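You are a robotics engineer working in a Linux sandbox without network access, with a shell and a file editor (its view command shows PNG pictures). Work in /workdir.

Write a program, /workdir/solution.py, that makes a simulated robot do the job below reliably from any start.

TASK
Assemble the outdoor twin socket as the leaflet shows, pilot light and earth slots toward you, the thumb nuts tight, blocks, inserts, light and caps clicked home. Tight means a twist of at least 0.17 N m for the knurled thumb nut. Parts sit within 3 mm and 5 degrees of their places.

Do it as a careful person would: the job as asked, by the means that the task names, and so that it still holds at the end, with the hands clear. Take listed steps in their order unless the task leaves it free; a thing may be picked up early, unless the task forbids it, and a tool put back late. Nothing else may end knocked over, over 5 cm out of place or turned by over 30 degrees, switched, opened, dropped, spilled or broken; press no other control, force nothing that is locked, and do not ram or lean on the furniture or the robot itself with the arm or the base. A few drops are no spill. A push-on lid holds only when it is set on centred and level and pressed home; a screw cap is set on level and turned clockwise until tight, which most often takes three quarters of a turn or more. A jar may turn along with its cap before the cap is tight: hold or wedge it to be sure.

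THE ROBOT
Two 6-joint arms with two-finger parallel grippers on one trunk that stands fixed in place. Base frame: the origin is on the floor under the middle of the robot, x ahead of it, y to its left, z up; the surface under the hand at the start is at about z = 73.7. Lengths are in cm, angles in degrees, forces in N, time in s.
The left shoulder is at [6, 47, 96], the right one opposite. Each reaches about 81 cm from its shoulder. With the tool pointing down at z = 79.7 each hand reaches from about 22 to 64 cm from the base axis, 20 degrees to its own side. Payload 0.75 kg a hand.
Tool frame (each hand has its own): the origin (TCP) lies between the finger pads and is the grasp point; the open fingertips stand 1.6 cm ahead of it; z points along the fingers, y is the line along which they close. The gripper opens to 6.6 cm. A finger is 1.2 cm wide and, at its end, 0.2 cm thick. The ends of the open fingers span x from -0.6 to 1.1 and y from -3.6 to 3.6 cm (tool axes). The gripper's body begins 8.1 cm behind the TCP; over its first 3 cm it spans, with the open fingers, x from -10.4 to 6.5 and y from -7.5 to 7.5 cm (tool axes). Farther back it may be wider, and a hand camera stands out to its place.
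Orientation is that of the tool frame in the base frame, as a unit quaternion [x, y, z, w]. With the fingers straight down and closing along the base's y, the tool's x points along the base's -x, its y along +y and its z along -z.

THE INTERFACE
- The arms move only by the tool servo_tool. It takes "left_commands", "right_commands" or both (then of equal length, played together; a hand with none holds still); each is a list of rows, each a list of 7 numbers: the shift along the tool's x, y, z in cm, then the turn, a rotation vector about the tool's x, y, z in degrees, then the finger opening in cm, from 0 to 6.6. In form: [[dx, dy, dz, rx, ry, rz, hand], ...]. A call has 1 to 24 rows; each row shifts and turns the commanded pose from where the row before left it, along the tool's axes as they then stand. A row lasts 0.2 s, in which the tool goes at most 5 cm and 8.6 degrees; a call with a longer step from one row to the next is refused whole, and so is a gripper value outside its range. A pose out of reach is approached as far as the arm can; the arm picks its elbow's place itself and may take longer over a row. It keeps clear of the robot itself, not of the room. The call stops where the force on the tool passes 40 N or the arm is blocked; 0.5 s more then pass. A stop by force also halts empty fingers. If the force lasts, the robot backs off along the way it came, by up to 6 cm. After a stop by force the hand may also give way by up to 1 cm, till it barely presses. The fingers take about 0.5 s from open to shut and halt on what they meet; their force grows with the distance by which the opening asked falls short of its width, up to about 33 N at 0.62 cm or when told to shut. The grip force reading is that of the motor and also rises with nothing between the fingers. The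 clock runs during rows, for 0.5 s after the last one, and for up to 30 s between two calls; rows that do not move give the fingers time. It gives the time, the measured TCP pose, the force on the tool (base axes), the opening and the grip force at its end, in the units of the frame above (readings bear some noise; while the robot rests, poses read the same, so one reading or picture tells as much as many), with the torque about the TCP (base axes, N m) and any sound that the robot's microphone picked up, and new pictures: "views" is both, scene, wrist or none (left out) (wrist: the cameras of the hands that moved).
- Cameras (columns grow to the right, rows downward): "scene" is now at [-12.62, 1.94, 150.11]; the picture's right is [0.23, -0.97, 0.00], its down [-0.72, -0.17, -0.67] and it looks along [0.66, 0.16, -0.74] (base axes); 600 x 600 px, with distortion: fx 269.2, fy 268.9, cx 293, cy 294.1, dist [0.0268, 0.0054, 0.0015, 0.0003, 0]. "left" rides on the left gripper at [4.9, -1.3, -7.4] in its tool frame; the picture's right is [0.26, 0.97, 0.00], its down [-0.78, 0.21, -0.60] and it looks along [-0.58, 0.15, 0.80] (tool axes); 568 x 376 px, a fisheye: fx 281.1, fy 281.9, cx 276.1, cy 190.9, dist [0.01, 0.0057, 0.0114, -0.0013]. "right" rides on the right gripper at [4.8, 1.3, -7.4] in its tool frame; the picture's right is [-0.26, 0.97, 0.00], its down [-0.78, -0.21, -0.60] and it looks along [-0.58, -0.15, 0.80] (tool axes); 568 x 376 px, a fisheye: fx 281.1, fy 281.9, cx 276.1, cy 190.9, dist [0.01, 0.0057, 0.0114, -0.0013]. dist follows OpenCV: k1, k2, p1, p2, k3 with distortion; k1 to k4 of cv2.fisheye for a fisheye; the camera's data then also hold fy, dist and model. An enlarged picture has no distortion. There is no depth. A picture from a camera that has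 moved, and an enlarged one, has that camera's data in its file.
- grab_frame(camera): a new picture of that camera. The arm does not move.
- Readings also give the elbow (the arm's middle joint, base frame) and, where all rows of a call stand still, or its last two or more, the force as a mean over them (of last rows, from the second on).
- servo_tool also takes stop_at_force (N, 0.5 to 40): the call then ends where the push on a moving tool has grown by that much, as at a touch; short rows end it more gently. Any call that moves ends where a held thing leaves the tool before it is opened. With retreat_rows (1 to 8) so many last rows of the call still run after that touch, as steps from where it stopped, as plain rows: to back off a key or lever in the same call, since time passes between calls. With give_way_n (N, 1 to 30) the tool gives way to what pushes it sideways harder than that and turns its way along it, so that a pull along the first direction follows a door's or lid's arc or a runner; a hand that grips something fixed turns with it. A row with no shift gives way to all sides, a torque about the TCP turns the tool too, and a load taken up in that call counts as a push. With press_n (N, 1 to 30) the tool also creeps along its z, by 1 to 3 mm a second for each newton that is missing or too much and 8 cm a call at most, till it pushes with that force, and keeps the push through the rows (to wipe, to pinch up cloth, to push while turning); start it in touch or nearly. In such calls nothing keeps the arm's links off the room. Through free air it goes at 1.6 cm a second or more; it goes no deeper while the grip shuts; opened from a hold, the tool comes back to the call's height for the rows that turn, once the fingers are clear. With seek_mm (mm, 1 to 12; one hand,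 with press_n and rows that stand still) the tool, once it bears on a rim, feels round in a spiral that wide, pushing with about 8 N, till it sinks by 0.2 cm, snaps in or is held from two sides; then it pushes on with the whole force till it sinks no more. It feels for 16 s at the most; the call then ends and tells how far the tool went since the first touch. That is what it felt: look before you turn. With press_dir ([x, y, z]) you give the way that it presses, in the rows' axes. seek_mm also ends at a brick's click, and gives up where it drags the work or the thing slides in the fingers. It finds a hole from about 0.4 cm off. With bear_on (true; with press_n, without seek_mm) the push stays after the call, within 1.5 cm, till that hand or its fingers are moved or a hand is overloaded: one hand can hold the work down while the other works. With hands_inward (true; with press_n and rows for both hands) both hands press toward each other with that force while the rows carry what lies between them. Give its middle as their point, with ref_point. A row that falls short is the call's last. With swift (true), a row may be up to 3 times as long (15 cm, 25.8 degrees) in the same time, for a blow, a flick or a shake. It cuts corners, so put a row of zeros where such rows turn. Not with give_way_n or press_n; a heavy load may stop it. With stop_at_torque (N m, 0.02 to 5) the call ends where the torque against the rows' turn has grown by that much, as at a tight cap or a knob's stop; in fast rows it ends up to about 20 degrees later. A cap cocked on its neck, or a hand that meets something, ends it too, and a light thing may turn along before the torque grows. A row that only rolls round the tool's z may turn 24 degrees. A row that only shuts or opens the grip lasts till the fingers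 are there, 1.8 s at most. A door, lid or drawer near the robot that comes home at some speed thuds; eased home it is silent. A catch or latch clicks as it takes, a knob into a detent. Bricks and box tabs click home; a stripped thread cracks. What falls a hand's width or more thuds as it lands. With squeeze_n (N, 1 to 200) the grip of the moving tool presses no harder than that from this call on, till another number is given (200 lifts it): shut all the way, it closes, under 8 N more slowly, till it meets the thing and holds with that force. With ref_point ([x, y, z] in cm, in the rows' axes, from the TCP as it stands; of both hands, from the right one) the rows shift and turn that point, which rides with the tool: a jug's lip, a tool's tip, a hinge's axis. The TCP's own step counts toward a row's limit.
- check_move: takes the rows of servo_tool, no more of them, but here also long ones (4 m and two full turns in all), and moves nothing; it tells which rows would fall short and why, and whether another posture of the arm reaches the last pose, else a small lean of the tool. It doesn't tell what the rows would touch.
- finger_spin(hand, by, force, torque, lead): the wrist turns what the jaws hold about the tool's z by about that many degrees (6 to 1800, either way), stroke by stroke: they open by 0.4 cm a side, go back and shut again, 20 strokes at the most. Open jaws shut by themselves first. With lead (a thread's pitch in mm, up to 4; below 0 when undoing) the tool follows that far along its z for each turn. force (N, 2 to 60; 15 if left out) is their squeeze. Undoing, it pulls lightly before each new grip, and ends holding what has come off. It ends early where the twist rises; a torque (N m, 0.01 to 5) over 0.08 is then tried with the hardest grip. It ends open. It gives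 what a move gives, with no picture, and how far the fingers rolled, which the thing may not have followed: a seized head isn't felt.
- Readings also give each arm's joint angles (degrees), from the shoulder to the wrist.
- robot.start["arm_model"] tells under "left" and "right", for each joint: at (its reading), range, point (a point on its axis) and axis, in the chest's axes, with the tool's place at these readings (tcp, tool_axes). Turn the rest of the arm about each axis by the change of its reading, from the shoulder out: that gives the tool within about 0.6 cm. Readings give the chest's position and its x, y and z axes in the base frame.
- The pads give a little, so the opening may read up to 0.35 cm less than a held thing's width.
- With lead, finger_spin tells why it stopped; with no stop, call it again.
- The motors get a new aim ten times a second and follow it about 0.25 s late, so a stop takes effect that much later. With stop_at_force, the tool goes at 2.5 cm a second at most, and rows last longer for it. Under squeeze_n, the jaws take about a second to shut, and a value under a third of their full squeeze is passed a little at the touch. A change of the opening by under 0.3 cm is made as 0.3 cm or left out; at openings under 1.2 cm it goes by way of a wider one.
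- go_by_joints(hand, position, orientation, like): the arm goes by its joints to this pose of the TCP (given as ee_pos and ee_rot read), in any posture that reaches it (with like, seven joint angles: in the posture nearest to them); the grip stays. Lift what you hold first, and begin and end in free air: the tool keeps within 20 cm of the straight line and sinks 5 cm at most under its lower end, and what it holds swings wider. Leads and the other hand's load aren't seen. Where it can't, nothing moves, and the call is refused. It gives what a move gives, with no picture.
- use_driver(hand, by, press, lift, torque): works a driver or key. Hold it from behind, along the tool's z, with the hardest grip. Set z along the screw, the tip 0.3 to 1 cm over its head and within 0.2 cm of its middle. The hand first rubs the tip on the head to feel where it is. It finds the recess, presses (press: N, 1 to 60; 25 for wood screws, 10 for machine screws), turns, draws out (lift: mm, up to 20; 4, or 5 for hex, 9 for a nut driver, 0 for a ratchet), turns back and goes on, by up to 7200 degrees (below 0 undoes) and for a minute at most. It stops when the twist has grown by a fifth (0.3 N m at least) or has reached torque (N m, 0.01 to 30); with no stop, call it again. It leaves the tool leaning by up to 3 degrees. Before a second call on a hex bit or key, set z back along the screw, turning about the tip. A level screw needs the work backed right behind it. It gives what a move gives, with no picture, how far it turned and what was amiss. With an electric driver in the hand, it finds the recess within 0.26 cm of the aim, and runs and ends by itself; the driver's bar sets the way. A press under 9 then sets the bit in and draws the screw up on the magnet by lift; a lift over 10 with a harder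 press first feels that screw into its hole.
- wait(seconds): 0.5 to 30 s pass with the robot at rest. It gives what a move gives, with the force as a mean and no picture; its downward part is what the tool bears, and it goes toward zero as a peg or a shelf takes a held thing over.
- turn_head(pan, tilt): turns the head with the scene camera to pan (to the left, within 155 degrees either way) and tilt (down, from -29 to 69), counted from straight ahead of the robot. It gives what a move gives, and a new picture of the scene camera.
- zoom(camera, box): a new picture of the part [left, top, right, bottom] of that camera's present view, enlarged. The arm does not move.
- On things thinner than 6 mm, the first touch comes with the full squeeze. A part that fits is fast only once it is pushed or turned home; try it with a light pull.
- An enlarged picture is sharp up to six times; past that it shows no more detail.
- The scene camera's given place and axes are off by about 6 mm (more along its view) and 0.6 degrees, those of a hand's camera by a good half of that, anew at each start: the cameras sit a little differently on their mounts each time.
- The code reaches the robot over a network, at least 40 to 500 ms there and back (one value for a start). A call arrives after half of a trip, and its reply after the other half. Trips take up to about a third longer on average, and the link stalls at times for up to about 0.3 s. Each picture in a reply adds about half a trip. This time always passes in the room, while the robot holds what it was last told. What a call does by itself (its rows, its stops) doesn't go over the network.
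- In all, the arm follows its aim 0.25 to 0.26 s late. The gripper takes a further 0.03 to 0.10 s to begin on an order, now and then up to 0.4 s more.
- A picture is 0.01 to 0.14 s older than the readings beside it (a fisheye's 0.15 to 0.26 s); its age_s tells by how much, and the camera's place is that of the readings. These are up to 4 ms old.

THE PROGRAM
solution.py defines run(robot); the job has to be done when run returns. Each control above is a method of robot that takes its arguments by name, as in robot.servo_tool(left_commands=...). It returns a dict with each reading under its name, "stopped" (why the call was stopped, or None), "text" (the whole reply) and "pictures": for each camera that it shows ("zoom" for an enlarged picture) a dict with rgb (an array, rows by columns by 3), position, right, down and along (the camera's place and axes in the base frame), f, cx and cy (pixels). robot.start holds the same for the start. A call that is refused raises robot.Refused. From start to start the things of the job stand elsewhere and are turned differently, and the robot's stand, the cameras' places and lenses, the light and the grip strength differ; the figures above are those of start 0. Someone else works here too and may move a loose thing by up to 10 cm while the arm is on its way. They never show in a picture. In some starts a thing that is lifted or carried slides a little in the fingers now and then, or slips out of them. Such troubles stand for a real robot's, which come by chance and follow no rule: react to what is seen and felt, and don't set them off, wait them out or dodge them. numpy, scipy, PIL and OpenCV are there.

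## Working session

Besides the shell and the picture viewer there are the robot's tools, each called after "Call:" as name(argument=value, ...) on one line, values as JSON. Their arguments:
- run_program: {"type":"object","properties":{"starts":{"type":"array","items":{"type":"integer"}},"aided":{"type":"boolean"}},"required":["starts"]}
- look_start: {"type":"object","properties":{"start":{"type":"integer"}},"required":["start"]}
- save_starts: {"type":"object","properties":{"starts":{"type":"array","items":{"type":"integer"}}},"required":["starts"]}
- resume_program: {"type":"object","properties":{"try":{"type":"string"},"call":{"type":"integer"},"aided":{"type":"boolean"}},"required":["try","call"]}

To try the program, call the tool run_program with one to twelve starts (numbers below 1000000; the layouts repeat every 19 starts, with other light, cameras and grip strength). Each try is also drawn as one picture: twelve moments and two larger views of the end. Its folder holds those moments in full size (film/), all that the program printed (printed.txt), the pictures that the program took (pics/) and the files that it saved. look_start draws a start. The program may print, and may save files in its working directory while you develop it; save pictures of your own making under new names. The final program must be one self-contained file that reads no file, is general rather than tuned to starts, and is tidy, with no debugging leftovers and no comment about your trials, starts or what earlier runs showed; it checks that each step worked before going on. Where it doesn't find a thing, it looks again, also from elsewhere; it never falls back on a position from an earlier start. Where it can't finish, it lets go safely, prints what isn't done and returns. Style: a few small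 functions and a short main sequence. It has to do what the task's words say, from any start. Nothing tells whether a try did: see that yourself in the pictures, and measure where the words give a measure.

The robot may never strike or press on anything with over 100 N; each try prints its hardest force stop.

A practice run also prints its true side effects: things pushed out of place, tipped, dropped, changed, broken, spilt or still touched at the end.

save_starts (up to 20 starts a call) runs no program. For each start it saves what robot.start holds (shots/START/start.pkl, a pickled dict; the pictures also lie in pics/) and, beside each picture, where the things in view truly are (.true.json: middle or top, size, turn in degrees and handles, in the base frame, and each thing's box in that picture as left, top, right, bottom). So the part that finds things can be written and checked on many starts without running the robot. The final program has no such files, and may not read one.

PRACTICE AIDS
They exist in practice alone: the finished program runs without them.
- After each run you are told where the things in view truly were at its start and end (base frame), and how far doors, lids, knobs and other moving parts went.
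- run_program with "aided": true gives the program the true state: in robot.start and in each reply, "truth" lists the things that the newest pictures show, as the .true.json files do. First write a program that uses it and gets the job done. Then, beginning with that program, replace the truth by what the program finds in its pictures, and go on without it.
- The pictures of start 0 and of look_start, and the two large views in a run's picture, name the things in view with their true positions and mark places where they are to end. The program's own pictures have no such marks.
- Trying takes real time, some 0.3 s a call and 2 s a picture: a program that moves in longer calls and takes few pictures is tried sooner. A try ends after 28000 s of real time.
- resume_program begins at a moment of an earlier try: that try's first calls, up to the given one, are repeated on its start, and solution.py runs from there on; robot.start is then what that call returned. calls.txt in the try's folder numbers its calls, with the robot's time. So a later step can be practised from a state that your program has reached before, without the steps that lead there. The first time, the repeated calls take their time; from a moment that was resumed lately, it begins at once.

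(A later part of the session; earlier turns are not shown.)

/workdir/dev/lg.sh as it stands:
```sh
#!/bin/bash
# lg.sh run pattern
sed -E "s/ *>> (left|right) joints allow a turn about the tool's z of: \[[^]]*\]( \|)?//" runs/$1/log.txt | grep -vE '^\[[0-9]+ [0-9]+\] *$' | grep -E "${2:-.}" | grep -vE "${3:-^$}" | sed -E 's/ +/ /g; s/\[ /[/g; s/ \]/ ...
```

```bash
cd /workdir && dev/lg.sh 021_start40 'X |SECOND|STEP|arc |first stroke' | cut -c1-190 | head -90
```

```text
[117 257] STEP 0 True
[172 377] STEP 1 True
[331 716] STEP 2 True
[413 896] STEP 3 True
[444 961] STEP 4 True
[470 1018] STEP 5 True
[494 1063] STEP 6 True
[516 1111] first stroke 190 [0.01 0.06 0.43 -0.13 0.07 -179.69] [-8.3 6.6 5.3] [-0.05 0.07 0.03]
[520 1115] arc left 315 tilt 0.00 [-42. 50. 51. -1. 79. -153. -42. 50. 51. -1. 79. 162.]
[559 1234] X stopped T [-4.16 7.65 0.8] 57.0 0 P [50.9, 0.7, 82.9] -97.0 0 [-0.03 -0.06 -0.22] 0.22 2.04 31.00
[568 1251] X undone T [-4.05 7.56 0.8] 116.0 0 P [50.9, 0.8, 82.9] -97.0 0 [0. 0.04 -0.08] 0.08 2.07 30.80
[570 1253] X ramp T [-4.16 7.65 0.9] 112.0 0 P [51.0, 0.7, 82.9] -97.0 0 [0.07 0.11 0.08] -0.08 2.07 30.80
[572 1255] X ramp T [-4.06 7.66 0.9] 109.0 0 P [50.9, 0.7, 82.9] -97.0 0 [-0.04 -0.08 0.05] -0.05 2.07 30.90
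[574 1257] X ramp T [-4.16 7.65 0.9] 105.0 1 P [51.0, 0.7, 82.9] -97.0 1 [0.07 0.12 0.05] -0.05 2.07 31.10
[576 1259] X ramp T [-4.16 7.65 0.9] 101.0 1 P [51.0, 0.7, 82.9] -97.0 1 [-0.12 -0.08 0.06] -0.06 2.07 31.50
[578 1261] X ramp T [-4.16 7.65 1.] 97.0 1 P [51.0, 0.7, 82.9] -97.0 1 [0.01 0.03 0.06] -0.06 2.07 31.20
[580 1264] X ramp T [-4.06 7.66 1.] 93.0 1 P [51.0, 0.7, 83.0] -97.0 1 [-0.07 -0.01 0.1] -0.10 2.07 31.20
[582 1266] X ramp T [-4.06 7.66 1.] 89.0 1 P [51.0, 0.7, 83.0] -97.0 1 [-0.03 -0.08 0.11] -0.11 2.07 30.40
[584 1268] X ramp T [-4.06 7.66 1.] 85.0 1 P [51.0, 0.7, 83.0] -97.0 1 [-0.03 -0.07 0.09] -0.09 2.07 31.10
[586 1270] X ramp T [-4.16 7.65 1.] 81.0 1 P [51.0, 0.7, 83.0] -97.0 1 [-0.05 -0.12 0.07] -0.07 2.07 30.70
[588 1272] X ramp T [-4.06 7.66 1.1] 78.0 1 P [51.0, 0.7, 83.0] -97.0 1 [0.09 0.03 0.13] -0.13 2.07 30.70
[590 1274] X ramp T [-4.05 7.56 1.2] 74.0 1 P [51.0, 0.7, 83.1] -97.0 1 [-0.01 -0.09 0.12] -0.12 2.07 31.00
[592 1276] X ramp T [-4.16 7.65 1.3] 70.0 2 P [51.1, 0.6, 83.1] -97.0 2 [-0.01 -0.06 0.11] -0.11 2.07 30.90
[594 1278] X ramp T [-4.15 7.55 1.5] 67.0 2 P [51.1, 0.6, 83.2] -97.0 2 [-0.02 -0.11 0.13] -0.13 2.07 30.70
[596 1280] X ramp T [-4.16 7.65 1.6] 64.0 2 P [51.1, 0.5, 83.3] -97.0 2 [0. -0.06 0.16] -0.16 2.07 31.80
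[598 1282] X ramp T [-4.06 7.66 1.5] 64.0 2 P [51.1, 0.5, 83.3] -97.0 2 [0.03 0.02 0.12] -0.12 2.06 30.70
[600 1284] X ramp T [-4.06 7.66 1.6] 64.0 3 P [51.1, 0.5, 83.3] -97.0 3 [0.02 0.14 0.16] -0.17 2.06 31.30
[602 1286] X ramp T [-4.06 7.66 1.6] 61.0 2 P [51.1, 0.5, 83.3] -97.0 2 [0.03 0.16 0.21] -0.22 2.04 31.20
[604 1288] X ramp T [-4.15 7.55 1.6] 58.0 2 P [51.1, 0.5, 83.3] -97.0 2 [-0.05 -0.07 0.23] -0.23 2.04 31.60
[614 1308] X slow T [-4.06 7.66 0.8] 45.0 0 P [50.9, 0.7, 82.9] -97.0 0 [-0.01 -0.08 0.32] -0.32 2.06 31.60
[616 1310] X fast T [-4.06 7.66 0.8] 42.0 0 P [50.9, 0.7, 82.9] -97.0 0 [0.01 0. 0.2] -0.20 2.09 30.50
[627 1330] X deep slow T [-4.06 7.66 0.8] 42.0 0 P [50.9, 0.7, 82.9] -97.0 0 [0.11 0.06 0.29] -0.29 2.06 31.40
[629 1332] X deep faster T [-4.06 7.66 0.8] 41.0 0 P [50.9, 0.7, 82.9] -97.0 0 [-0.05 0.02 0.19] -0.19 2.09 31.00
[632 1338] STEP 7 True
[654 1389] first stroke 130 [-0.08 0.03 0.54 0.31 0.38 -119.51] [-5. -6.3 3.2] [0.1 0. 0.03]
[658 1394] arc right 120 tilt 30.00 [31. 54. 48. 30. 67. -76. 49. 56. 44. -30. 70. 79.]
[747 1626] X stopped T [-4.16 7.65 0.8] 42.0 0 [4.05 -7.56 0.8] -151.0 0 P [51.0, 0.8, 82.9] -97.0 0 [-0.02 0.12 -0.21] 0.15 2.06 31.00
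[756 1644] X slow T [-4.16 7.65 0.8] 42.0 0 [3.95 -7.57 0.8] -153.0 0 P [51.0, 0.8, 82.9] -97.0 0 [0.05 0.17 0.31] -0.18 2.06 31.00
[758 1647] X fast T [-4.16 7.65 0.8] 42.0 0 [3.95 -7.57 0.8] -162.0 0 P [51.0, 0.8, 82.9] -97.0 0 [0.15 0.06 0.3] -0.18 2.07 31.30
[761 1652] STEP 8 True
[783 1702] first stroke 80 [-0.01 0. 0.49 -0.18 -0.22 -69.49] [-7.6 4.3 2.4] [-0.03 -0.07 0.08]
[787 1708] arc left 105 tilt 30.00 [-45. 53. 52. 27. 60. -63. -29. 59. 40. -31. 71. 77.]
[897 1974] X stopped T [3.99 7.74 0.8] 31.0 0 [-4.16 7.65 0.8] 43.0 0 [4.14 -7.45 0.8] -161.0 0 P [51.0, 0.6, 82.9] -97.0 0 [-0.06 -0.06 -0.25] 0.20 2.06 30.80
[907 1992] X slow T [4. 7.64 0.8] 27.0 0 [-4.16 7.65 0.8] 42.0 0 [4.05 -7.56 0.8] -161.0 0 P [51.1, 0.6, 82.9] -97.0 0 [0.13 -0.01 0.35] -0.24 2.06 31.20
[909 1995] X fast T [4. 7.64 0.8] 24.0 0 [-4.16 7.65 0.8] 42.0 0 [3.95 -7.57 0.8] -161.0 0 P [51.1, 0.6, 82.9] -97.0 0 [-0.03 -0.01 0.2] -0.17 2.09 30.90
[918 2012] X deep slow T [4. 7.64 0.8] 24.0 0 [-4.16 7.65 0.8] 42.0 0 [3.95 -7.57 0.8] -161.0 0 P [51.1, 0.6, 82.9] -97.0 0 [0.13 -0.03 0.21] -0.11 2.04 31.00
[920 2015] X deep faster T [4.1 7.66 0.8] 21.0 0 [-4.06 7.66 0.8] 42.0 0 [4.05 -7.56 0.8] -162.0 0 P [51.0, 0.6, 82.9] -97.0 0 [0. -0.03 0.25] -0.20 2.09 31.40
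[923 2021] STEP 9 True
[946 2073] first stroke 310 [-0.04 0.08 0.23 -0.08 -0.04 60.37] [-3.2 -4.3 -1.] [-0.06 0.14 0.06]
[950 2078] arc right 315 tilt 0.00 [46. 51. 50. 0. 78. -157. 46. 51. 50. 0. 78. 158.]
[990 2206] X stopped T [4. 7.64 0.8] 22.0 0 [-4.26 7.64 0.8] 43.0 0 [4.05 -7.56 0.8] -161.0 0 [-4.11 -7.56 0.8] -79.0 0 P [51.1, 0.7, 82.9] -97.0 0 [-0.13 0.03 -0.23] 0.23 2.06 30.70
[999 2223] X slow T [4.1 7.66 0.8] 22.0 0 [-4.16 7.65 0.8] 42.0 0 [4.05 -7.56 0.8] -161.0 0 [-4.11 -7.56 0.8] -90.0 0 P [51.0, 0.7, 82.9] -97.0 0 [-0.06 -0.02 0.19] -0.19 2.07 30.90
[1001 2225] X fast T [4.1 7.66 0.8] 22.0 0 [-4.16 7.65 0.8] 42.0 0 [4.05 -7.56 0.8] -161.0 0 [-4.11 -7.56 0.8] -94.0 0 P [51.0, 0.7, 82.9] -97.0 0 [-0.04 0.03 0.1] -0.10 1.96 30.60
[1004 2231] STEP 10 True
[1004 2231] SECOND ROUND T [4.1 7.66 0.8] 22.0 0 [-4.16 7.65 0.8] 42.0 0 [4.05 -7.56 0.8] -161.0 0 [-4.11 -7.56 0.8] -93.0 0 P [51.0, 0.7, 82.9] -97.0 0
[1004 2231] arc left 315 tilt 0.00 [-42. 49. 53. -2. 76. -151. -42. 49. 53. -2. 76. 163.]
[1015 2255] X stopped T [4.1 7.66 0.8] 22.0 0 [-4.06 7.66 0.8] 42.0 0 [4.05 -7.56 0.8] -161.0 0 [-4.11 -7.56 0.8] -94.0 0 P [51.0, 0.7, 82.9] -97.0 0 [-0.02 0.06 -0.13] 0.13 2.07 30.70
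[1018 2261] SECOND ROUND T [4.1 7.66 0.8] 22.0 0 [-4.06 7.66 0.8] 42.0 0 [4.05 -7.56 0.8] -161.0 0 [-4.11 -7.56 0.8] -94.0 0 P [51.0, 0.7, 82.9] -97.0 0
[1018 2261] arc right 120 tilt 30.00 [31. 56. 46. 30. 68. -76. 49. 57. 44. -29. 70. 79.]
[1029 2285] X stopped T [4.11 7.56 0.8] 22.0 0 [-4.06 7.66 0.8] 42.0 0 [4.05 -7.56 0.8] -161.0 0 [-4.21 -7.57 0.8] -94.0 0 P [51.0, 0.7, 82.9] -97.0 0 [-0.07 -0.07 -0.22] 0.16 2.06 30.90
[1060 2343] STEP 11 True
[1089 2401] STEP 12 True
[1138 2495] STEP 13 True
[1166 2547] STEP 14 True
[1194 2602] STEP 15 True
```

```bash
cd /workdir && dev/lg.sh 021_start19 . 'settle' | awk -F'[][ ]' '$2>=380 && $2<=520' | cut -c1-170 | head -120
```

```text
[383 614] #111_examine nut tilt 0 [-0.12 0.1]
[387 619] found nut [10.61 -8.9 0.54] tilt 0 score 0.49
[387 619] #112_peer [8.74 -1.18 0.53]
[387 619] SETBACK it is not where it was
[392 627] found nut [10.65 -8.93 0.53] tilt 0 score 0.48
[392 627] #113_peer [10.61 -8.9 0.54]
[392 627] SETBACK it is not where it was
[398 635] found nut [10.61 -8.85 0.52] tilt 0 score 0.48
[398 635] #114_peer [10.65 -8.93 0.53]
[398 635] SETBACK it is not where it was
[404 644] found nut [10.62 -8.91 0.55] tilt 0 score 0.48
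[404 644] #115_peer [10.61 -8.85 0.52]
[404 644] SETBACK it is not where it was
[409 651] #116_peer [10.62 -8.91 0.55]
[422 669] #117_peer (11, -5, 0)
[425 673] #118_peer (11, 6, 0)
[425 673] SETBACK it is not where it was
[432 690] #119_examine nut tilt 0 [0.29 0.59 0.11 0.44 0.07 0.32]
[432 690] plan left cost 3.9 take 1.5 w 2.20 tilt 24 skew [0. -0. -0.] [-62. 60. 49. 11. 49. 153.]
[438 708] #120_pick 0.58 80 [-0.19 -0.15 -0.15 -0.03 0.13 -0.]
[442 713] gripped 2.08 of 2.20 force 33.10 off [-0.16 -0. 0.04 0. -0.38 -0.]
[444 715] #121_held 0.66 [0.01 0.03 -0.16 -0.66 -2.32 -0.22] w 2.08 
[444 715] place 13 24 2.40 [-4.1 7.6 6.85 -0. -0. -165.] [-31. 42. 72. -3. 92. -5.]
[449 725] #122_held 0.84 [-0.03 0.01 0.04 -0.23 -0.64 -0.1] w 2.08 
[449 725] #123_box 0.89 73 [0.02 -0.03 0.08 -0.02 -0.12 0.06]
[451 728] peck [0.05 -0.03 -0.14] [-0.9 0.3 4.]
[452 728] #124_held 0.82 [0.01 -0. 0. -0.07 -0.72 -0.03] w 2.09 
[452 728] #125_box 0.79 50 [-0.04 -0.05 0.02 0. 0.02 0.01]
[452 728] seen [-0.07 -0. -0.15 0.54 0.5 0.06] T [-3.91 7.61 1.3] 2.0 0 P [45.5, 16.8, 82.7] -87.0 0
[455 744] first stroke 350 [-0.13 0.05 0.7 0.28 -0.06 20.97] [-3.4 2.6 5.5] [0.04 0. 0.03]
[459 748] #126_box 0.81 151 [0.08 0.03 0.11 -0.13 -0.08 0.14]
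[459 748] #127_inspect nut 0.86 77 0.40 [0.05 0.01 0.59 -0.12 -0.42 5.98]
[459 748] arc left 345 tilt 24.00 [-32. 40. 75. -2. 90. -6. -29. 39. 76. -7. 88. -17.]
[463 753] #128_box 0.78 194 [0.04 -0.01 -0.02 -0.04 -0.08 0.08]
[463 753] #129_inspect nut 0.90 79 0.43 [0.03 0.02 0.46 0.53 -0.48 -0.]
[463 753] truth T [-4.11 7.63 1.3] 8.0 0 P [45.7, 16.8, 82.7] -87.0 0
[467 767] stroke 0 False [0.47 0.15 0.14 -0.46 -0.71 15.81] [-0.4 1. 2.7] [-0.06 -0.1 0.02] 2.04
[471 779] #130_box 0.79 195 [-0.04 -0.11 0.04 0.03 0.02 0.06]
[471 779] #131_inspect nut 0.45 78 -0.12 [0.06 0.01 -0.17 0.62 -0.27 0.]
[471 779] truth T P [45.6, 16.7, 82.7] -87.0 0
[471 779] SETBACK it is not on its stud
[478 788] #132_box 0.75 600 [-0.03 0.01 -0. 0.1 0.07 -0.07]
[478 788] #133_inspect nut 0.41 103 -0.14 [-0.28 0.08 -0.21 0.19 -3.77 -0.]
[481 792] #134_examine nut tilt 86 [0.13 0.65 0.02 0.58 -0.01 0.19]
[481 792] plan left cost 7.8 take 3.1 w 2.20 tilt 44 skew [-0. -0. 0.] [-45. 43. 77. 28. 96. -147.]
[485 800] #135_pick 0.20 36 [0.73 0.1 0.5 -4.93 11.75 -0.1]
[485 800] SETBACK it is not where it was
[491 807] #136_box 0.72 295 [0.03 0.01 -0.02 0.13 -0.01 -0.04]
[491 807] #137_inspect nut 0.32 92 -0.13 [-0.05 -0.2 -0.3 1.22 -3.3 0.05]
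[495 812] #138_examine nut tilt 90 [0.14 0.51 0.14 0.49 0.01 0.37]
[499 818] #139_examine nut tilt 89 [0. 0.06 -0.03 0.08 -0.08 0.21]
[502 822] found nut [-4.07 9.57 0.64] tilt 179 score 0.31
[502 822] #140_peer [-6.37 8.32 7.44]
[516 842] #141_peer (11, -5, 0)
[520 847] #142_peer (11, 6, 0)
[520 847] SETBACK it is not where it was
```

```bash
cd /workdir && dev/lg.sh 021_start42 . 'settle|_box| X ramp' | awk -F'[][ ]' '$2>=575 && $2<=680' | cut -c1-190 | head -60; echo; dev/lg.sh 021_start46 . 'settle|_box| X ramp' | awk -F'[][ ]' '$2>=650 && $2<=710' | cut -c1-190 | head -40
```

```text
[575 982] STEP 7 True
[575 982] CHECKPOINT 8 nut cpu 118
[580 995] #140_examine nut tilt 0 [0.26 0.53 0.08 0.31 0.06 0.28]
[580 995] plan right cost 10.8 take 2.1 w 2.20 tilt 42 skew [0. 0. 0.] [14. 54. 75. 29. 81. 37.]
[584 1001] #141_pick 0.57 87 [-0.01 0.02 -0.12 0.04 -0.11 -0.04]
[587 1005] gripped 2.03 of 2.20 force 32.10 off [0.04 0. -0.05 0. 0.1 -0.]
[589 1006] #142_held 0.55 [-0. -0.02 -0.05 0.24 -0.92 0.19] w 2.03 
[589 1006] place 21 24 8.72 [4.1 -7.6 6.85 0. 0. -45.] [34. 60. 48. 41. 57. 96.]
[593 1012] #143_held 0.83 [-0.01 -0.01 -0.02 -0.04 -0.64 -0.01] w 2.03 
[595 1016] peck [0.11 0.03 -0.1] [-1.6 -3.2 6.4]
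[596 1016] #145_held 0.82 [-0.02 0.01 -0.01 -0.23 -1.59 -0.25] w 2.03 
[596 1016] seen [0.04 0.04 -0.16 -0.67 -1.6 0.02] T [-4.15 7.69 0.8] 130.0 0 [4.16 -7.49 1.3] -71.0 0 P [48.5, 5.9, 81.4] -85.0 0
[597 1018] first stroke 40 [0.02 0.1 0.48 0.53 -0.21 -29.49] [2.3 2.2 -0.3] [-0.02 0. 0.13]
[601 1022] #148_inspect nut 0.86 102 0.44 [0.05 0.07 0.42 -0.56 -1.35 0.58]
[601 1022] arc right 105 tilt 42.00 [34. 60. 47. 40. 58. 98. 57. 62. 42. -46. 62. -100.]
[605 1028] #150_inspect nut 0.85 90 0.43 [0.04 0.02 0.52 0.58 -1.53 0.66]
[605 1028] truth T [-4.15 7.69 0.8] 130.0 0 [4.16 -7.49 1.3] -101.0 0 P [48.6, 5.9, 81.4] -85.0 0
[608 1034] >> stopped in row 11 (right hand): the held thing left the tool; the commanded pose is now the measured one
[608 1034] SETBACK stopped in row 11 (right hand): the held thing left the tool; the commanded pose is now the measured one
[614 1040] SHOVED 0.45 0.67 [-0.09 0.16 0.72 1.95 6.2 0.84]
[614 1040] SETBACK the box has tipped
[620 1046] #152_inspect nut 0.80 104 0.43 [0. 0.03 0.63 -0.14 -0.83 0.65]
[621 1046] #154_inspect nut 0.81 104 0.43 [-0.02 0.03 0.64 -0.21 -0.53 0.65]
[621 1046] arc right 75 tilt 42.73 [35. 58. 50. 41. 52. -68. 52. 56. 52. -35. 48. 60.]
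[625 1055] SHOVED 0.53 0.63 [0.01 -0.14 -0.04 -1.73 0.58 -0.73]
[625 1055] #156_inspect nut 0.73 116 0.40 [0.02 -0.04 0.61 -1.23 -0.8 0.01]
[625 1055] truth T [-4.05 7.68 2.] 130.0 7 [4.16 -7.49 1.4] -117.0 7 P [49.3, 6.0, 81.9] -85.0 7
[628 1061] stroke 0 False [0.17 -0.17 -0.01 -0.31 -0.06 -74.95] [-6.2 -8.1 3.] [0.08 -0.03 0.02] 2.06
[631 1065] #158_inspect nut 0.74 117 0.40 [-0.05 -0.14 0.63 -1.67 0.98 -0.03]
[631 1065] truth T [-3.95 7.67 2.] 129.0 7 [4.15 -7.59 1.4] 169.0 7 P [49.2, 6.0, 81.9] -85.0 7
[634 1070] stroke 1 False [0.05 -0.09 0.11 0.58 -0.11 -74.77] [-2.1 -5. 0.4] [0.09 0.03 0.04] 2.09
[637 1075] #160_inspect nut 0.72 121 0.40 [-0.02 -0.16 0.59 -1.69 0.9 -0.02]
[637 1075] truth T [-3.98 7.6 2.] 129.0 7 [4.18 -7.61 1.4] 95.0 7 P [49.1, 6.0, 81.9] -86.0 7
[639 1080] stroke 2 False [0.03 0.02 0.1 0.44 -0.45 -74.45] [-3.7 -5. 0.3] [0.13 0. 0.1] 2.03
[642 1084] #162_inspect nut 0.75 117 0.41 [-0.07 -0.17 0.56 -1.67 1.67 -0.05]
[642 1084] truth T [-4.08 7.6 2.] 129.0 7 [4.18 -7.61 1.4] 20.0 7 P [49.2, 6.0, 81.9] -86.0 7
[644 1088] stroke 3 False [-0.11 0.03 -0.15 0.19 0.23 -74.62] [-3.4 -4.4 -1.6] [0.07 0.05 -0.01] 2.09
[647 1093] #164_inspect nut 0.74 118 0.41 [-0.08 -0.2 0.57 -1.71 1.57 -0.04]
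[647 1093] truth T [-4.08 7.6 2.] 129.0 7 [4.08 -7.6 1.4] -54.0 7 P [49.2, 6.0, 81.9] -86.0 7
[649 1097] stroke 4 False [0.11 0.12 0.07 0.06 -0.01 -74.53] [-2.9 -4.7 0.4] [0.01 0.01 0.05] 2.03
[652 1101] #166_inspect nut 0.72 120 0.40 [-0.07 -0.19 0.58 -1.99 1.1 -0.03]
[652 1101] truth T [-3.95 7.67 1.9] 130.0 7 [4.16 -7.49 1.3] -130.0 7 P [49.3, 5.9, 81.9] -85.0 7
[656 1109] stroke 5 False [0.03 0.14 0.13 0.04 0.01 -74.61] [-6.6 -7.9 2.] [0.13 0.04 -0.01] 2.09
[659 1113] SHOVED 0.20 0.60 [0.11 -0.26 -0.57 -0.86 -6.56 0.35]
[659 1113] SETBACK the box has tipped
[666 1122] #168_inspect nut 0.83 103 0.44 [-0.04 0.1 0.34 1.48 -0.17 0.]
[667 1122] #170_inspect nut 0.83 103 0.44 [-0.04 0.12 0.31 1.98 0.17 0.01]
[667 1122] arc right 105 tilt 42.00 [34. 60. 46. 38. 59. 100. 57. 63. 41. -46. 64. -101.]
[671 1133] #172_inspect nut 0.85 85 0.41 [-0.03 0. 0.26 1.33 -0.23 0.]
[671 1133] truth T [-4.15 7.59 0.8] 130.0 0 [4.16 -7.49 1.2] 156.0 0 P [48.5, 5.9, 81.4] -85.0 0
[674 1140] >> stopped in row 11 (right hand): the held thing left the tool; the commanded pose is now the measured one
[674 1140] SETBACK stopped in row 11 (right hand): the held thing left the tool; the commanded pose is now the measured one
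[680 1146] #174_inspect nut 0.82 105 0.44 [0.03 0.05 0.35 0.74 -0.74 -0.02]

[654 1070] #161_examine nut tilt 0 [0.26 0.54 0.1 0.35 0.09 0.33]
[654 1070] plan right cost 10.1 take 1.8 w 2.20 tilt 42 skew [0. -0. -0.] [14. 56. 66. 40. 79. 61.]
[658 1078] #162_pick 0.70 69 [-0.15 0.04 -0.35 2.02 5.63 0.01]
[663 1084] gripped 2.10 of 2.20 force 31.20 off [0.23 0. -0.1 -0. 0.36 -0.]
[665 1086] #163_held 0.48 [0.14 -0.05 -0.15 -0.25 -8.64 -0.11] w 2.10 
[665 1086] place 22 24 8.27 [4.1 -7.6 6.85 0. 0. -30.] [29. 55. 57. 57. 58. 91.]
[669 1091] #164_held 0.78 [0.01 0.01 -0.01 -0.5 1.23 -0.72] w 2.10 
[672 1095] peck [0.07 -0. -0.13] [-2.5 -2.5 4.2]
[673 1095] #166_held 0.81 [0.1 0.01 0.02 -0.33 -2.48 -0.43] w 2.06 
[673 1095] seen [0.05 0.1 -0.13 -1.95 -1.29 -0.13] T [-4.11 7.63 0.9] -135.0 0 [4.21 -7.53 1.4] -130.0 0 P [48.4, 4.3, 83.0] -87.0 0
[674 1098] first stroke 40 [0.04 0.15 0.57 0.57 -0.38 -29.65] [3.8 2.6 -2.9] [0.01 -0.05 0.02]
[678 1102] #169_inspect nut 0.85 102 0.46 [0.1 0.08 0.47 -1.44 -1.71 0.32]
[678 1102] arc right 105 tilt 42.00 [31. 55. 53. 44. 59. 102. 55. 57. 48. -44. 64. -93.]
[681 1106] #171_inspect nut 0.86 101 0.46 [0.04 0. 0.51 -1.44 1.15 -0.29]
[681 1106] truth T [-4.11 7.63 0.9] -135.0 0 [4.21 -7.53 1.4] -160.0 0 P [48.4, 4.3, 83.0] -87.0 0
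[684 1113] >> stopped in row 11 (right hand): the held thing left the tool; the commanded pose is now the measured one
[684 1113] SETBACK stopped in row 11 (right hand): the held thing left the tool; the commanded pose is now the measured one
[691 1120] #173_inspect nut 0.82 104 0.44 [0.07 0.05 0.58 -0.13 0.31 -0.29]
[692 1120] #175_inspect nut 0.82 104 0.44 [0.09 0.05 0.55 0.37 0.01 -0.28]
[692 1120] arc right 105 tilt 42.00 [32. 55. 53. 44. 59. 103. 55. 58. 47. -44. 65. -93.]
[695 1126] #177_inspect nut 0.86 93 0.45 [0.06 0.04 0.41 -0.6 -0.03 -0.]
[695 1126] truth T [-4.11 7.63 0.9] -135.0 0 [4.21 -7.53 1.4] -168.0 0 P [48.4, 4.4, 83.0] -87.0 0
[698 1134] >> stopped in row 11 (right hand): the held thing left the tool; the commanded pose is now the measured one
[698 1134] SETBACK stopped in row 11 (right hand): the held thing left the tool; the commanded pose is now the measured one
[705 1141] SHOVED 0.46 0.71 [0.08 0.04 0.61 0.33 6.26 0.29]
[705 1141] SETBACK the box has tipped
[710 1146] #179_inspect nut 0.81 105 0.43 [0.05 0.04 0.62 0.37 0.54 0.01]
```

```bash
cd /workdir && dev/lg.sh 021_start51 . 'settle|_box| X ramp|_fingers' | awk -F'[][ ]' '$2>=0 && $2<=420' | cut -c1-200 | head -150
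```

```text
[10 10] jig [49.34 0.82 75.74 -0.04 -0.1 3.76] 0.87 leaflet [21.2 -13. -1. 0. 0. 6.]
[19 10] found red block [-15.9 -23.79 0.81] tilt 90 score 0.46
[19 10] found blue block [-14.31 -33.76 0.81] tilt 89 score 0.32
[19 10] found green block [-13.9 -19.63 0.8] tilt 90 score 0.51
[19 10] found nut [0.25 -42.79 -0.35] tilt 0 score 0.49
[19 10] found nut [0.12 -29.34 0.65] tilt 0 score 0.49
[19 10] found nut [-5.09 -34.65 0.64] tilt 0 score 0.46
[19 10] found nut [11.12 3. 0.64] tilt 0 score 0.43
[19 10] found cap [-12.16 -4.9 1.26] tilt 0 score 0.50
[19 10] found cap [11.3 -30.28 1.23] tilt 0 score 0.49
[19 10] found insert [12.01 -17.51 1.7] tilt 0 score 0.55
[19 10] found insert [12.82 -3.31 1.7] tilt 0 score 0.53
[19 10] found light [-7.2 -26.58 0.78] tilt 89 score 0.38
[19 10] found grommet [-6.87 -13.81 1.53] tilt 0 score 0.44
[39 86] calibrated left [49.93 1.12 75.4 0.01 0.04 3.85] [-0.8 0.16 -0.31 1.14 -1.7 -3.2] [0.37 0.01 -0.22 0.19 -0.21 0.11]
[60 131] calibrated right [50.56 1.79 75.34 0.01 0. 4.08] [-0.52 0.13 -0.41 2.51 -2.82 2.9] [-0.47 -0.3 -0.05 0.16 0.12 0.03]
[62 138] #025_peer (11, -5, 0)
[68 155] #026_peer (11, 6, 0)
[80 165] threatened [('nut', array([11.12, 3. , 0.64]), np.float64(8.9)), ('insert', array([12.82, -3.31, 1.7]), np.float64(14.3))]
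[84 184] found nut [11.18 2.84 0.54] tilt 0 score 0.49
[84 184] #027_peer [11.12 3. 0.64]
[84 184] SETBACK it is not where it was
[86 190] threatened [('insert', array([12.82, -3.31, 1.7]), np.float64(14.3)), ('nut', array([11.18, 2.84, 0.54]), np.float64(9.7))]
[89 196] found nut [11.15 2.88 0.51] tilt 0 score 0.48
[89 196] #028_peer [11.18 2.84 0.54]
[89 196] SETBACK it is not where it was
[91 202] threatened [('insert', array([12.82, -3.31, 1.7]), np.float64(14.3)), ('nut', array([11.15, 2.88, 0.51]), np.float64(9.6))]
[94 208] found nut [11.18 2.88 0.5] tilt 0 score 0.48
[94 208] #029_peer [11.15 2.88 0.51]
[94 208] SETBACK it is not where it was
[96 214] threatened [('insert', array([12.82, -3.31, 1.7]), np.float64(14.3)), ('nut', array([11.18, 2.88, 0.5]), np.float64(9.6))]
[99 219] #030_peer [11.18 2.88 0.5]
[114 248] #031_peer (11, -5, 0)
[120 266] #032_peer (11, 6, 0)
[120 266] SETBACK it is not where it was
[122 272] threatened [('insert', array([12.82, -3.31, 1.7]), np.float64(14.3))]
[126 280] #033_examine insert tilt 0 [0.47 0.86 0.28 0.62 0.26 0.54]
[126 280] plan left cost 18.4 take 16.1 w 4.60 tilt 49 skew [-9. 0. -10.] [-40. 67. 43. 5. 23. 156.]
[131 294] #034_pick 0.90 182 [0.04 0. -0.03 0.08 -0.26 0.13]
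[134 300] gripped 4.48 of 4.60 force 33.60 off [0.25 0. -0.21 -0. -0.25 -0.]
[136 302] #035_held 0.84 [0. 0.05 0.01 9.45 -0.02 10.38] w 4.48 SLID
[136 302] place 7 24 2.32 [-13. 4. 0. 0. 0. 105.] [-72. 51. 76. 53. 71. 43.]
[138 309] >> stopped in row 14 (left hand): the held thing left the tool; the commanded pose is now the measured one
[138 309] SETBACK stopped in row 14 (left hand): the held thing left the tool; the commanded pose is now the measured one
[139 310] >> stopped in row 1 (left hand): the held thing left the tool; the commanded pose is now the measured one
[141 314] threatened []
[141 314] CHECKPOINT 0 blue block cpu 75
[146 330] #036_examine blue block tilt 89 [0.46 0.82 0.26 0.53 0.25 0.72]
[146 330] plan right cost 12.0 take 0.7 w 2.60 tilt 38 skew [0. 0. 0.] [25. 48. 82. -4. 92. -5.]
[149 337] #037_pick 0.88 192 [-0.01 -0.03 0.08 -0.2 -0.77 -0.01]
[152 342] gripped 2.50 of 2.60 force 32.70 off [0.05 0. 0.03 0. 0. -0.]
[154 344] #038_held 0.85 [0. -0.01 -0.01 0.1 -0.4 0.28] w 2.50 
[154 344] place 12 2 11.31 [-14. -13. 0. 0. 0. -60.] [66. 57. 67. -44. 91. 132.]
[157 350] #039_held 0.83 [0.03 -0. 0.06 -0.01 3.47 -0.02] w 2.50 
[159 354] put [-0.03 0. -0.02]
[166 363] #040_examine blue block tilt 0 [0.52 0.85 0.3 0.67 0.21 0.58]
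[166 363] plan left cost 5.8 take 2.7 w 2.60 tilt 30 skew [-0. -0. -0.] [-63. 59. 52. 5. 41. -9.]
[172 383] #041_pick 0.88 225 [-0.17 -0.02 -0.02 -0.15 0.01 -0.07]
[176 390] gripped 2.50 of 2.60 force 33.30 off [0.06 -0. 0.03 -0. 0.24 -0.]
[178 392] #042_held 0.92 [0.08 0. -0.01 0.1 0.13 0.27] w 2.50 
[178 392] place 0 2 3.10 [0. 0. 0.41 0. 0. 0.] [-53. 60. 49. 29. 60. -68.]
[182 400] #043_held 0.77 [-0.01 0.01 0.01 -0.05 -0.17 -0.28] w 2.50 
[185 405] peck [-0.06 0.04 -0.36] [0.39 0.21 -0.02] [-1.6 2.1 1.1]
[186 405] #045_held 0.41 [-0.41 -0.01 -0.23 0.24 23.39 -0.28] w 2.50 
[186 405] seen [-0.36 0.02 0.16 0.06 23.59 0.17] 0.49
[188 409] peck [0.15 -0.23 0.52] [-0.11 21.61 0.01] [-5.5 5.7 8.3]
[190 412] peck [0.14 -0.2 0.53] [0.61 21.5 -0.29] [-3.4 3. 6.9]
[192 415] peck [0.15 -0.21 0.5] [0.57 21.5 -0.34] [-2.9 2.5 7.1]
[194 417] #047_held 0.49 [0.43 -0.11 -0.73 0.3 64.53 -0.93] w 2.50 SLID
[195 421] >> left hand out of reach, approached as far as the arm can: row 12 (row 12: joint 2 at its end (1 is at the shoulder); short by 0.3 cm and 4.0 degrees)
[195 421] SETBACK out of reach
[200 431] #049_held 0.89 [0.08 0.07 0.25 1.69 -50.09 0.32] w 2.53 SLID
[215 469] #050_examine blue block tilt 77 [0.34 0.88 0.31 0.84 0.24 0.68]
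[218 476] #051_examine blue block tilt 77 [0.89 0.88 0.53 0.61 0.53 0.74]
[218 476] plan right cost 14.7 take 5.6 w 2.60 tilt 35 skew [0. -0. 0.] [54. 41. 95. 53. 37. -130.]
[225 500] #052_pick 0.84 224 [0.03 -0.17 0.21 -0.08 0.32 -0.11]
[228 506] gripped 2.50 of 2.60 force 33.20 off [-0.02 -0. 0.06 -0. -0.09 -0.]
[230 507] #053_held 0.79 [-0.06 0. 0.02 -0.74 -0.22 -0.23] w 2.50 
[230 507] place 12 2 9.11 [-14. -13. 0. 0. 0. -60.] [65. 54. 71. -41. 86. -48.]
[234 515] #054_held 0.81 [-0. 0. 0. -0.11 -0. -0.05] w 2.50 
[236 519] put [-0.04 -0.05 0.03]
[243 528] #055_examine blue block tilt 0 [0.54 0.84 0.4 0.76 0.23 0.55]
[243 528] plan left cost 5.6 take 2.5 w 2.60 tilt 29 skew [-0. -0. -0.] [-63. 60. 50. 4. 42. -8.]
[249 548] #056_pick 0.89 226 [-0.33 -0.04 -0.02 0.06 -0.21 -0.19]
[252 554] gripped 2.50 of 2.60 force 33.40 off [0.17 0. 0.03 -0. 0.22 0.]
[254 556] #057_held 0.90 [0.03 0.01 -0.05 0.09 -0.19 0.05] w 2.50 
[254 556] place 0 2 3.14 [0. 0. 0.41 0. 0. 0.] [-53. 61. 48. 28. 60. -68.]
[258 564] #058_held 0.75 [0.01 -0. -0.01 0.14 0.31 0.17] w 2.50 
[260 568] peck [-0.09 0.08 -0.35] [0.83 0.18 0.05] [-3.2 3.6 2.2]
[261 568] #060_held 0.30 [-0.51 -0.03 -0.36 0.33 12.02 -0.6] w 2.50 
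[261 568] SETBACK it has slipped
[266 577] #061_held 0.90 [-0.01 0. 0.01 -0.05 -0.31 -0.07] w 2.50 
[268 581] put [0.12 -0.11 -0.]
[278 605] #062_examine blue block tilt 1 [0.49 0.85 0.36 0.87 0.29 0.65]
[278 605] plan left cost 6.3 take 3.1 w 2.60 tilt 31 skew [0. -0. 0.] [-63. 59. 51. 5. 40. -8.]
[284 625] #063_pick 0.88 226 [-0.31 -0.02 -0.03 -0.07 0.48 0.29]
[289 633] gripped 2.50 of 2.60 force 33.60 off [0.2 0. 0.16 -0. 0.33 -0.]
[291 635] #064_held 0.90 [0.07 0. 0.01 0.42 0.22 0.16] w 2.50 
[291 635] place 0 2 3.14 [0. 0. 0.41 0. 0. 0.] [-54. 61. 48. 29. 61. -68.]
[295 643] #065_held 0.75 [0.01 -0. -0.01 0.19 0.27 0.09] w 2.50 
[297 647] peck [-0.04 0.02 -0.42] [0.45 0.13 -0.02] [-2.6 3.5 2.4]
[298 647] #067_held 0.33 [-0.66 -0. -0.55 0.31 10.79 -0.3] w 2.50 
[298 647] seen [0.03 -0.01 0.4 -0.04 10.89 0.19] 0.55
[300 651] peck [0.1 -0.12 0.53] [-0.02 10.61 0.03] [-2.8 1.3 7.2]
[302 654] peck [0.05 -0.08 0.41] [-0.06 10.9 0.1] [-1.7 3. 7.2]
[304 657] peck [0.09 -0.09 0.4] [-0.09 10.8 -0.03] [-2.9 2.2 10.9]
[306 658] #069_held 0.44 [-0.05 0.01 -0.02 -0.14 8.69 0.25] w 2.50 
[306 658] SETBACK it has turned in the fingers
[312 673] #071_held 0.88 [0.58 0. 0.71 -0.27 -19.72 0.08] w 2.50 SLID
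[314 679] put [0.09 0. 0.01]
[325 707] #072_examine blue block tilt 89 [0.48 0.77 0.29 0.62 0.29 0.58]
[325 707] plan right cost 13.5 take 4.4 w 2.60 tilt 44 skew [0. -0. 0.] [67. 43. 95. -57. 63. 126.]
[328 715] #073_pick 0.87 236 [0.04 -0.03 0.1 -0.12 -0.23 -0.11]
[332 722] gripped 2.50 of 2.60 force 33.10 off [-0.06 -0. 0.02 -0. -0.19 0.]
[334 724] #074_held 0.84 [-0.02 -0. -0.01 -0.12 -0.14 -0.2] w 2.50 
[334 724] place 12 2 9.11 [-14. -13. 0. 0. 0. -60.] [65. 55. 70. -40. 87. -49.]
[338 732] #075_held 0.81 [0. 0. -0. -0.11 -0.04 0.04] w 2.50 
[340 736] put [-0.01 -0.07 0.04]
[347 746] #076_examine blue block tilt 0 [0.53 0.83 0.38 0.74 0.22 0.53]
[347 746] plan left cost 5.7 take 2.5 w 2.60 tilt 30 skew [0. -0. -0.] [-63. 59. 51. 5. 42. -8.]
[353 765] #077_pick 0.88 225 [-0.28 -0.06 -0.05 0.04 -0.22 -0.16]
[356 771] gripped 2.50 of 2.60 force 32.90 off [0.06 -0. -0.13 -0. 0.33 0.]
[358 773] #078_held 0.91 [0.06 0.01 -0.04 -0.12 -0.01 -0.12] w 2.50 
[358 773] place 0 2 3.14 [0. 0. 0.41 0. 0. 0.] [-53. 60. 48. 28. 60. -67.]
[362 780] #079_held 0.77 [-0. 0. 0. -0.03 0.1 -0.09] w 2.50 
[364 785] peck [-0.08 0.08 -0.56] [0.79 -0. -0.01] [-3.6 4.5 1.9]
[365 785] #081_held 0.40 [-1.59 -0.09 0.52 0.88 23.5 -0.3] w 2.50 SLID
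[365 785] seen [0.99 -0.04 -0.12 -0.01 23.49 -0.05] 0.20
[367 789] peck [0.29 -0.05 0.36] [-0.81 26.53 0.09] [-1.5 3. 7.1]
[369 792] peck [0.03 -0.12 0.37] [-0.57 27.25 -0.13] [-4.6 6. 6.1]
[371 795] peck [0.01 -0.16 0.37] [-0.16 27.16 -0.59] [-5. 5.2 6.9]
[373 796] #083_held 0.37 [-0.56 0.24 -0.55 -2.35 54.63 -3.28] w 2.50 SLID
[374 803] >> stopped in row 23 (left hand): the force on the tool passed its limit at 40 N (the readings are from after the stop); the commanded pose is now the measured one
[374 803] SETBACK stopped in row 23 (left hand): the force on the tool passed its limit at 40 N (the readings are from after the stop); the commanded pose is now the measured one
[378 814] >> left hand out of reach, approached as far as the arm can: row 17 (row 17: joint 2, 4 at its end (1 is at the shoulder); short by 0.5 cm and 0.0 degrees) | stopped in row 18 (left hand): t
[390 844] #085_examine blue block tilt 4 [-0.12 0.1]
[392 847] found blue block [-14.31 -13. 0.84] tilt 89 score 0.37
[392 847] #086_peer [-14.08 -13.3 10.53]
[392 847] SETBACK it is not where it was
[396 855] #087_examine blue block tilt 89 [0.42 0.75 0.23 0.6 0.21 0.49]
[396 855] plan right cost 13.3 take 4.2 w 2.60 tilt 44 skew [0. -0. 0.] [65. 52. 75. -42. 83. 130.]
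[399 862] #088_pick 0.87 241 [0.08 -0.09 0.08 -0.18 -0.2 -0.19]
[402 868] gripped 2.50 of 2.60 force 32.80 off [0.01 0. -0.05 -0. -0.07 0.]
[404 870] #089_held 0.83 [-0.04 -0.01 -0.01 0.4 -0.65 0.25] w 2.50 
[404 870] place 12 2 9.11 [-14. -13. 0. 0. 0. -60.] [65. 55. 69. -40. 88. -49.]
[409 880] #090_held 0.82 [0. -0. -0. 0.06 0.01 0.07] w 2.50 
[411 884] put [0.03 0.02 0.01]
[418 894] #091_examine blue block tilt 0 [0.44 0.86 0.35 0.88 0.31 0.71]
[418 894] plan left cost 4.8 take 1.7 w 2.60 tilt 29 skew [0. -0. -0.] [-63. 59. 51. 4. 42. -8.]
```

```bash
cd /workdir && cat dev/mont.py && S=runs/021_start51/snaps && python dev/mont.py $S/043_held.jpg $S/045_held.jpg $S/047_held.jpg $S/060_held.jpg $S/034_pick.jpg $S/035_held.jpg -c 3 -s 420
```

```text
import sys,cv2,numpy as np
def mont(files,out,cols=2,rot=False,size=None):
    ims=[cv2.imread(f) if isinstance(f,str) else f for f in files]
    if rot: ims=[cv2.rotate(i,cv2.ROTATE_180) for i in ims]
    if size: ims=[cv2.resize(i,None,fx=size/max(i.shape[:2]),fy=size/max(i.shape[:2]),interpolation=cv2.INTER_AREA) for i in ims]
    h=max(i.shape[0] for i in ims); w=max(i.shape[1] for i in ims)
    rows=(len(ims)+cols-1)//cols
    M=np.zeros((rows*h,cols*w,3),np.uint8)
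    for k,i in enumerate(ims):
        i=i.copy()
        if isinstance(files[k],str): cv2.putText(i,files[k].split('/')[-1][:-4],(3,12),0,0.45,(0,255,255),1)
        M[k//cols*h:k//cols*h+i.shape[0],k%cols*w:k%cols*w+i.shape[1]]=i
    cv2.imwrite(out,M)
if __name__=='__main__':
    import argparse
    a=argparse.ArgumentParser(); a.add_argument('f',nargs='+'); a.add_argument('-o',default='/tmp/m.png'); a.add_argument('-c',type=int,default=2); a.add_argument('-r',action='store_true'); a.add_argument('-s',type=int)
    a=a.parse_args(); mont(a.f,a.o,a.c,a.r,a.s)
```

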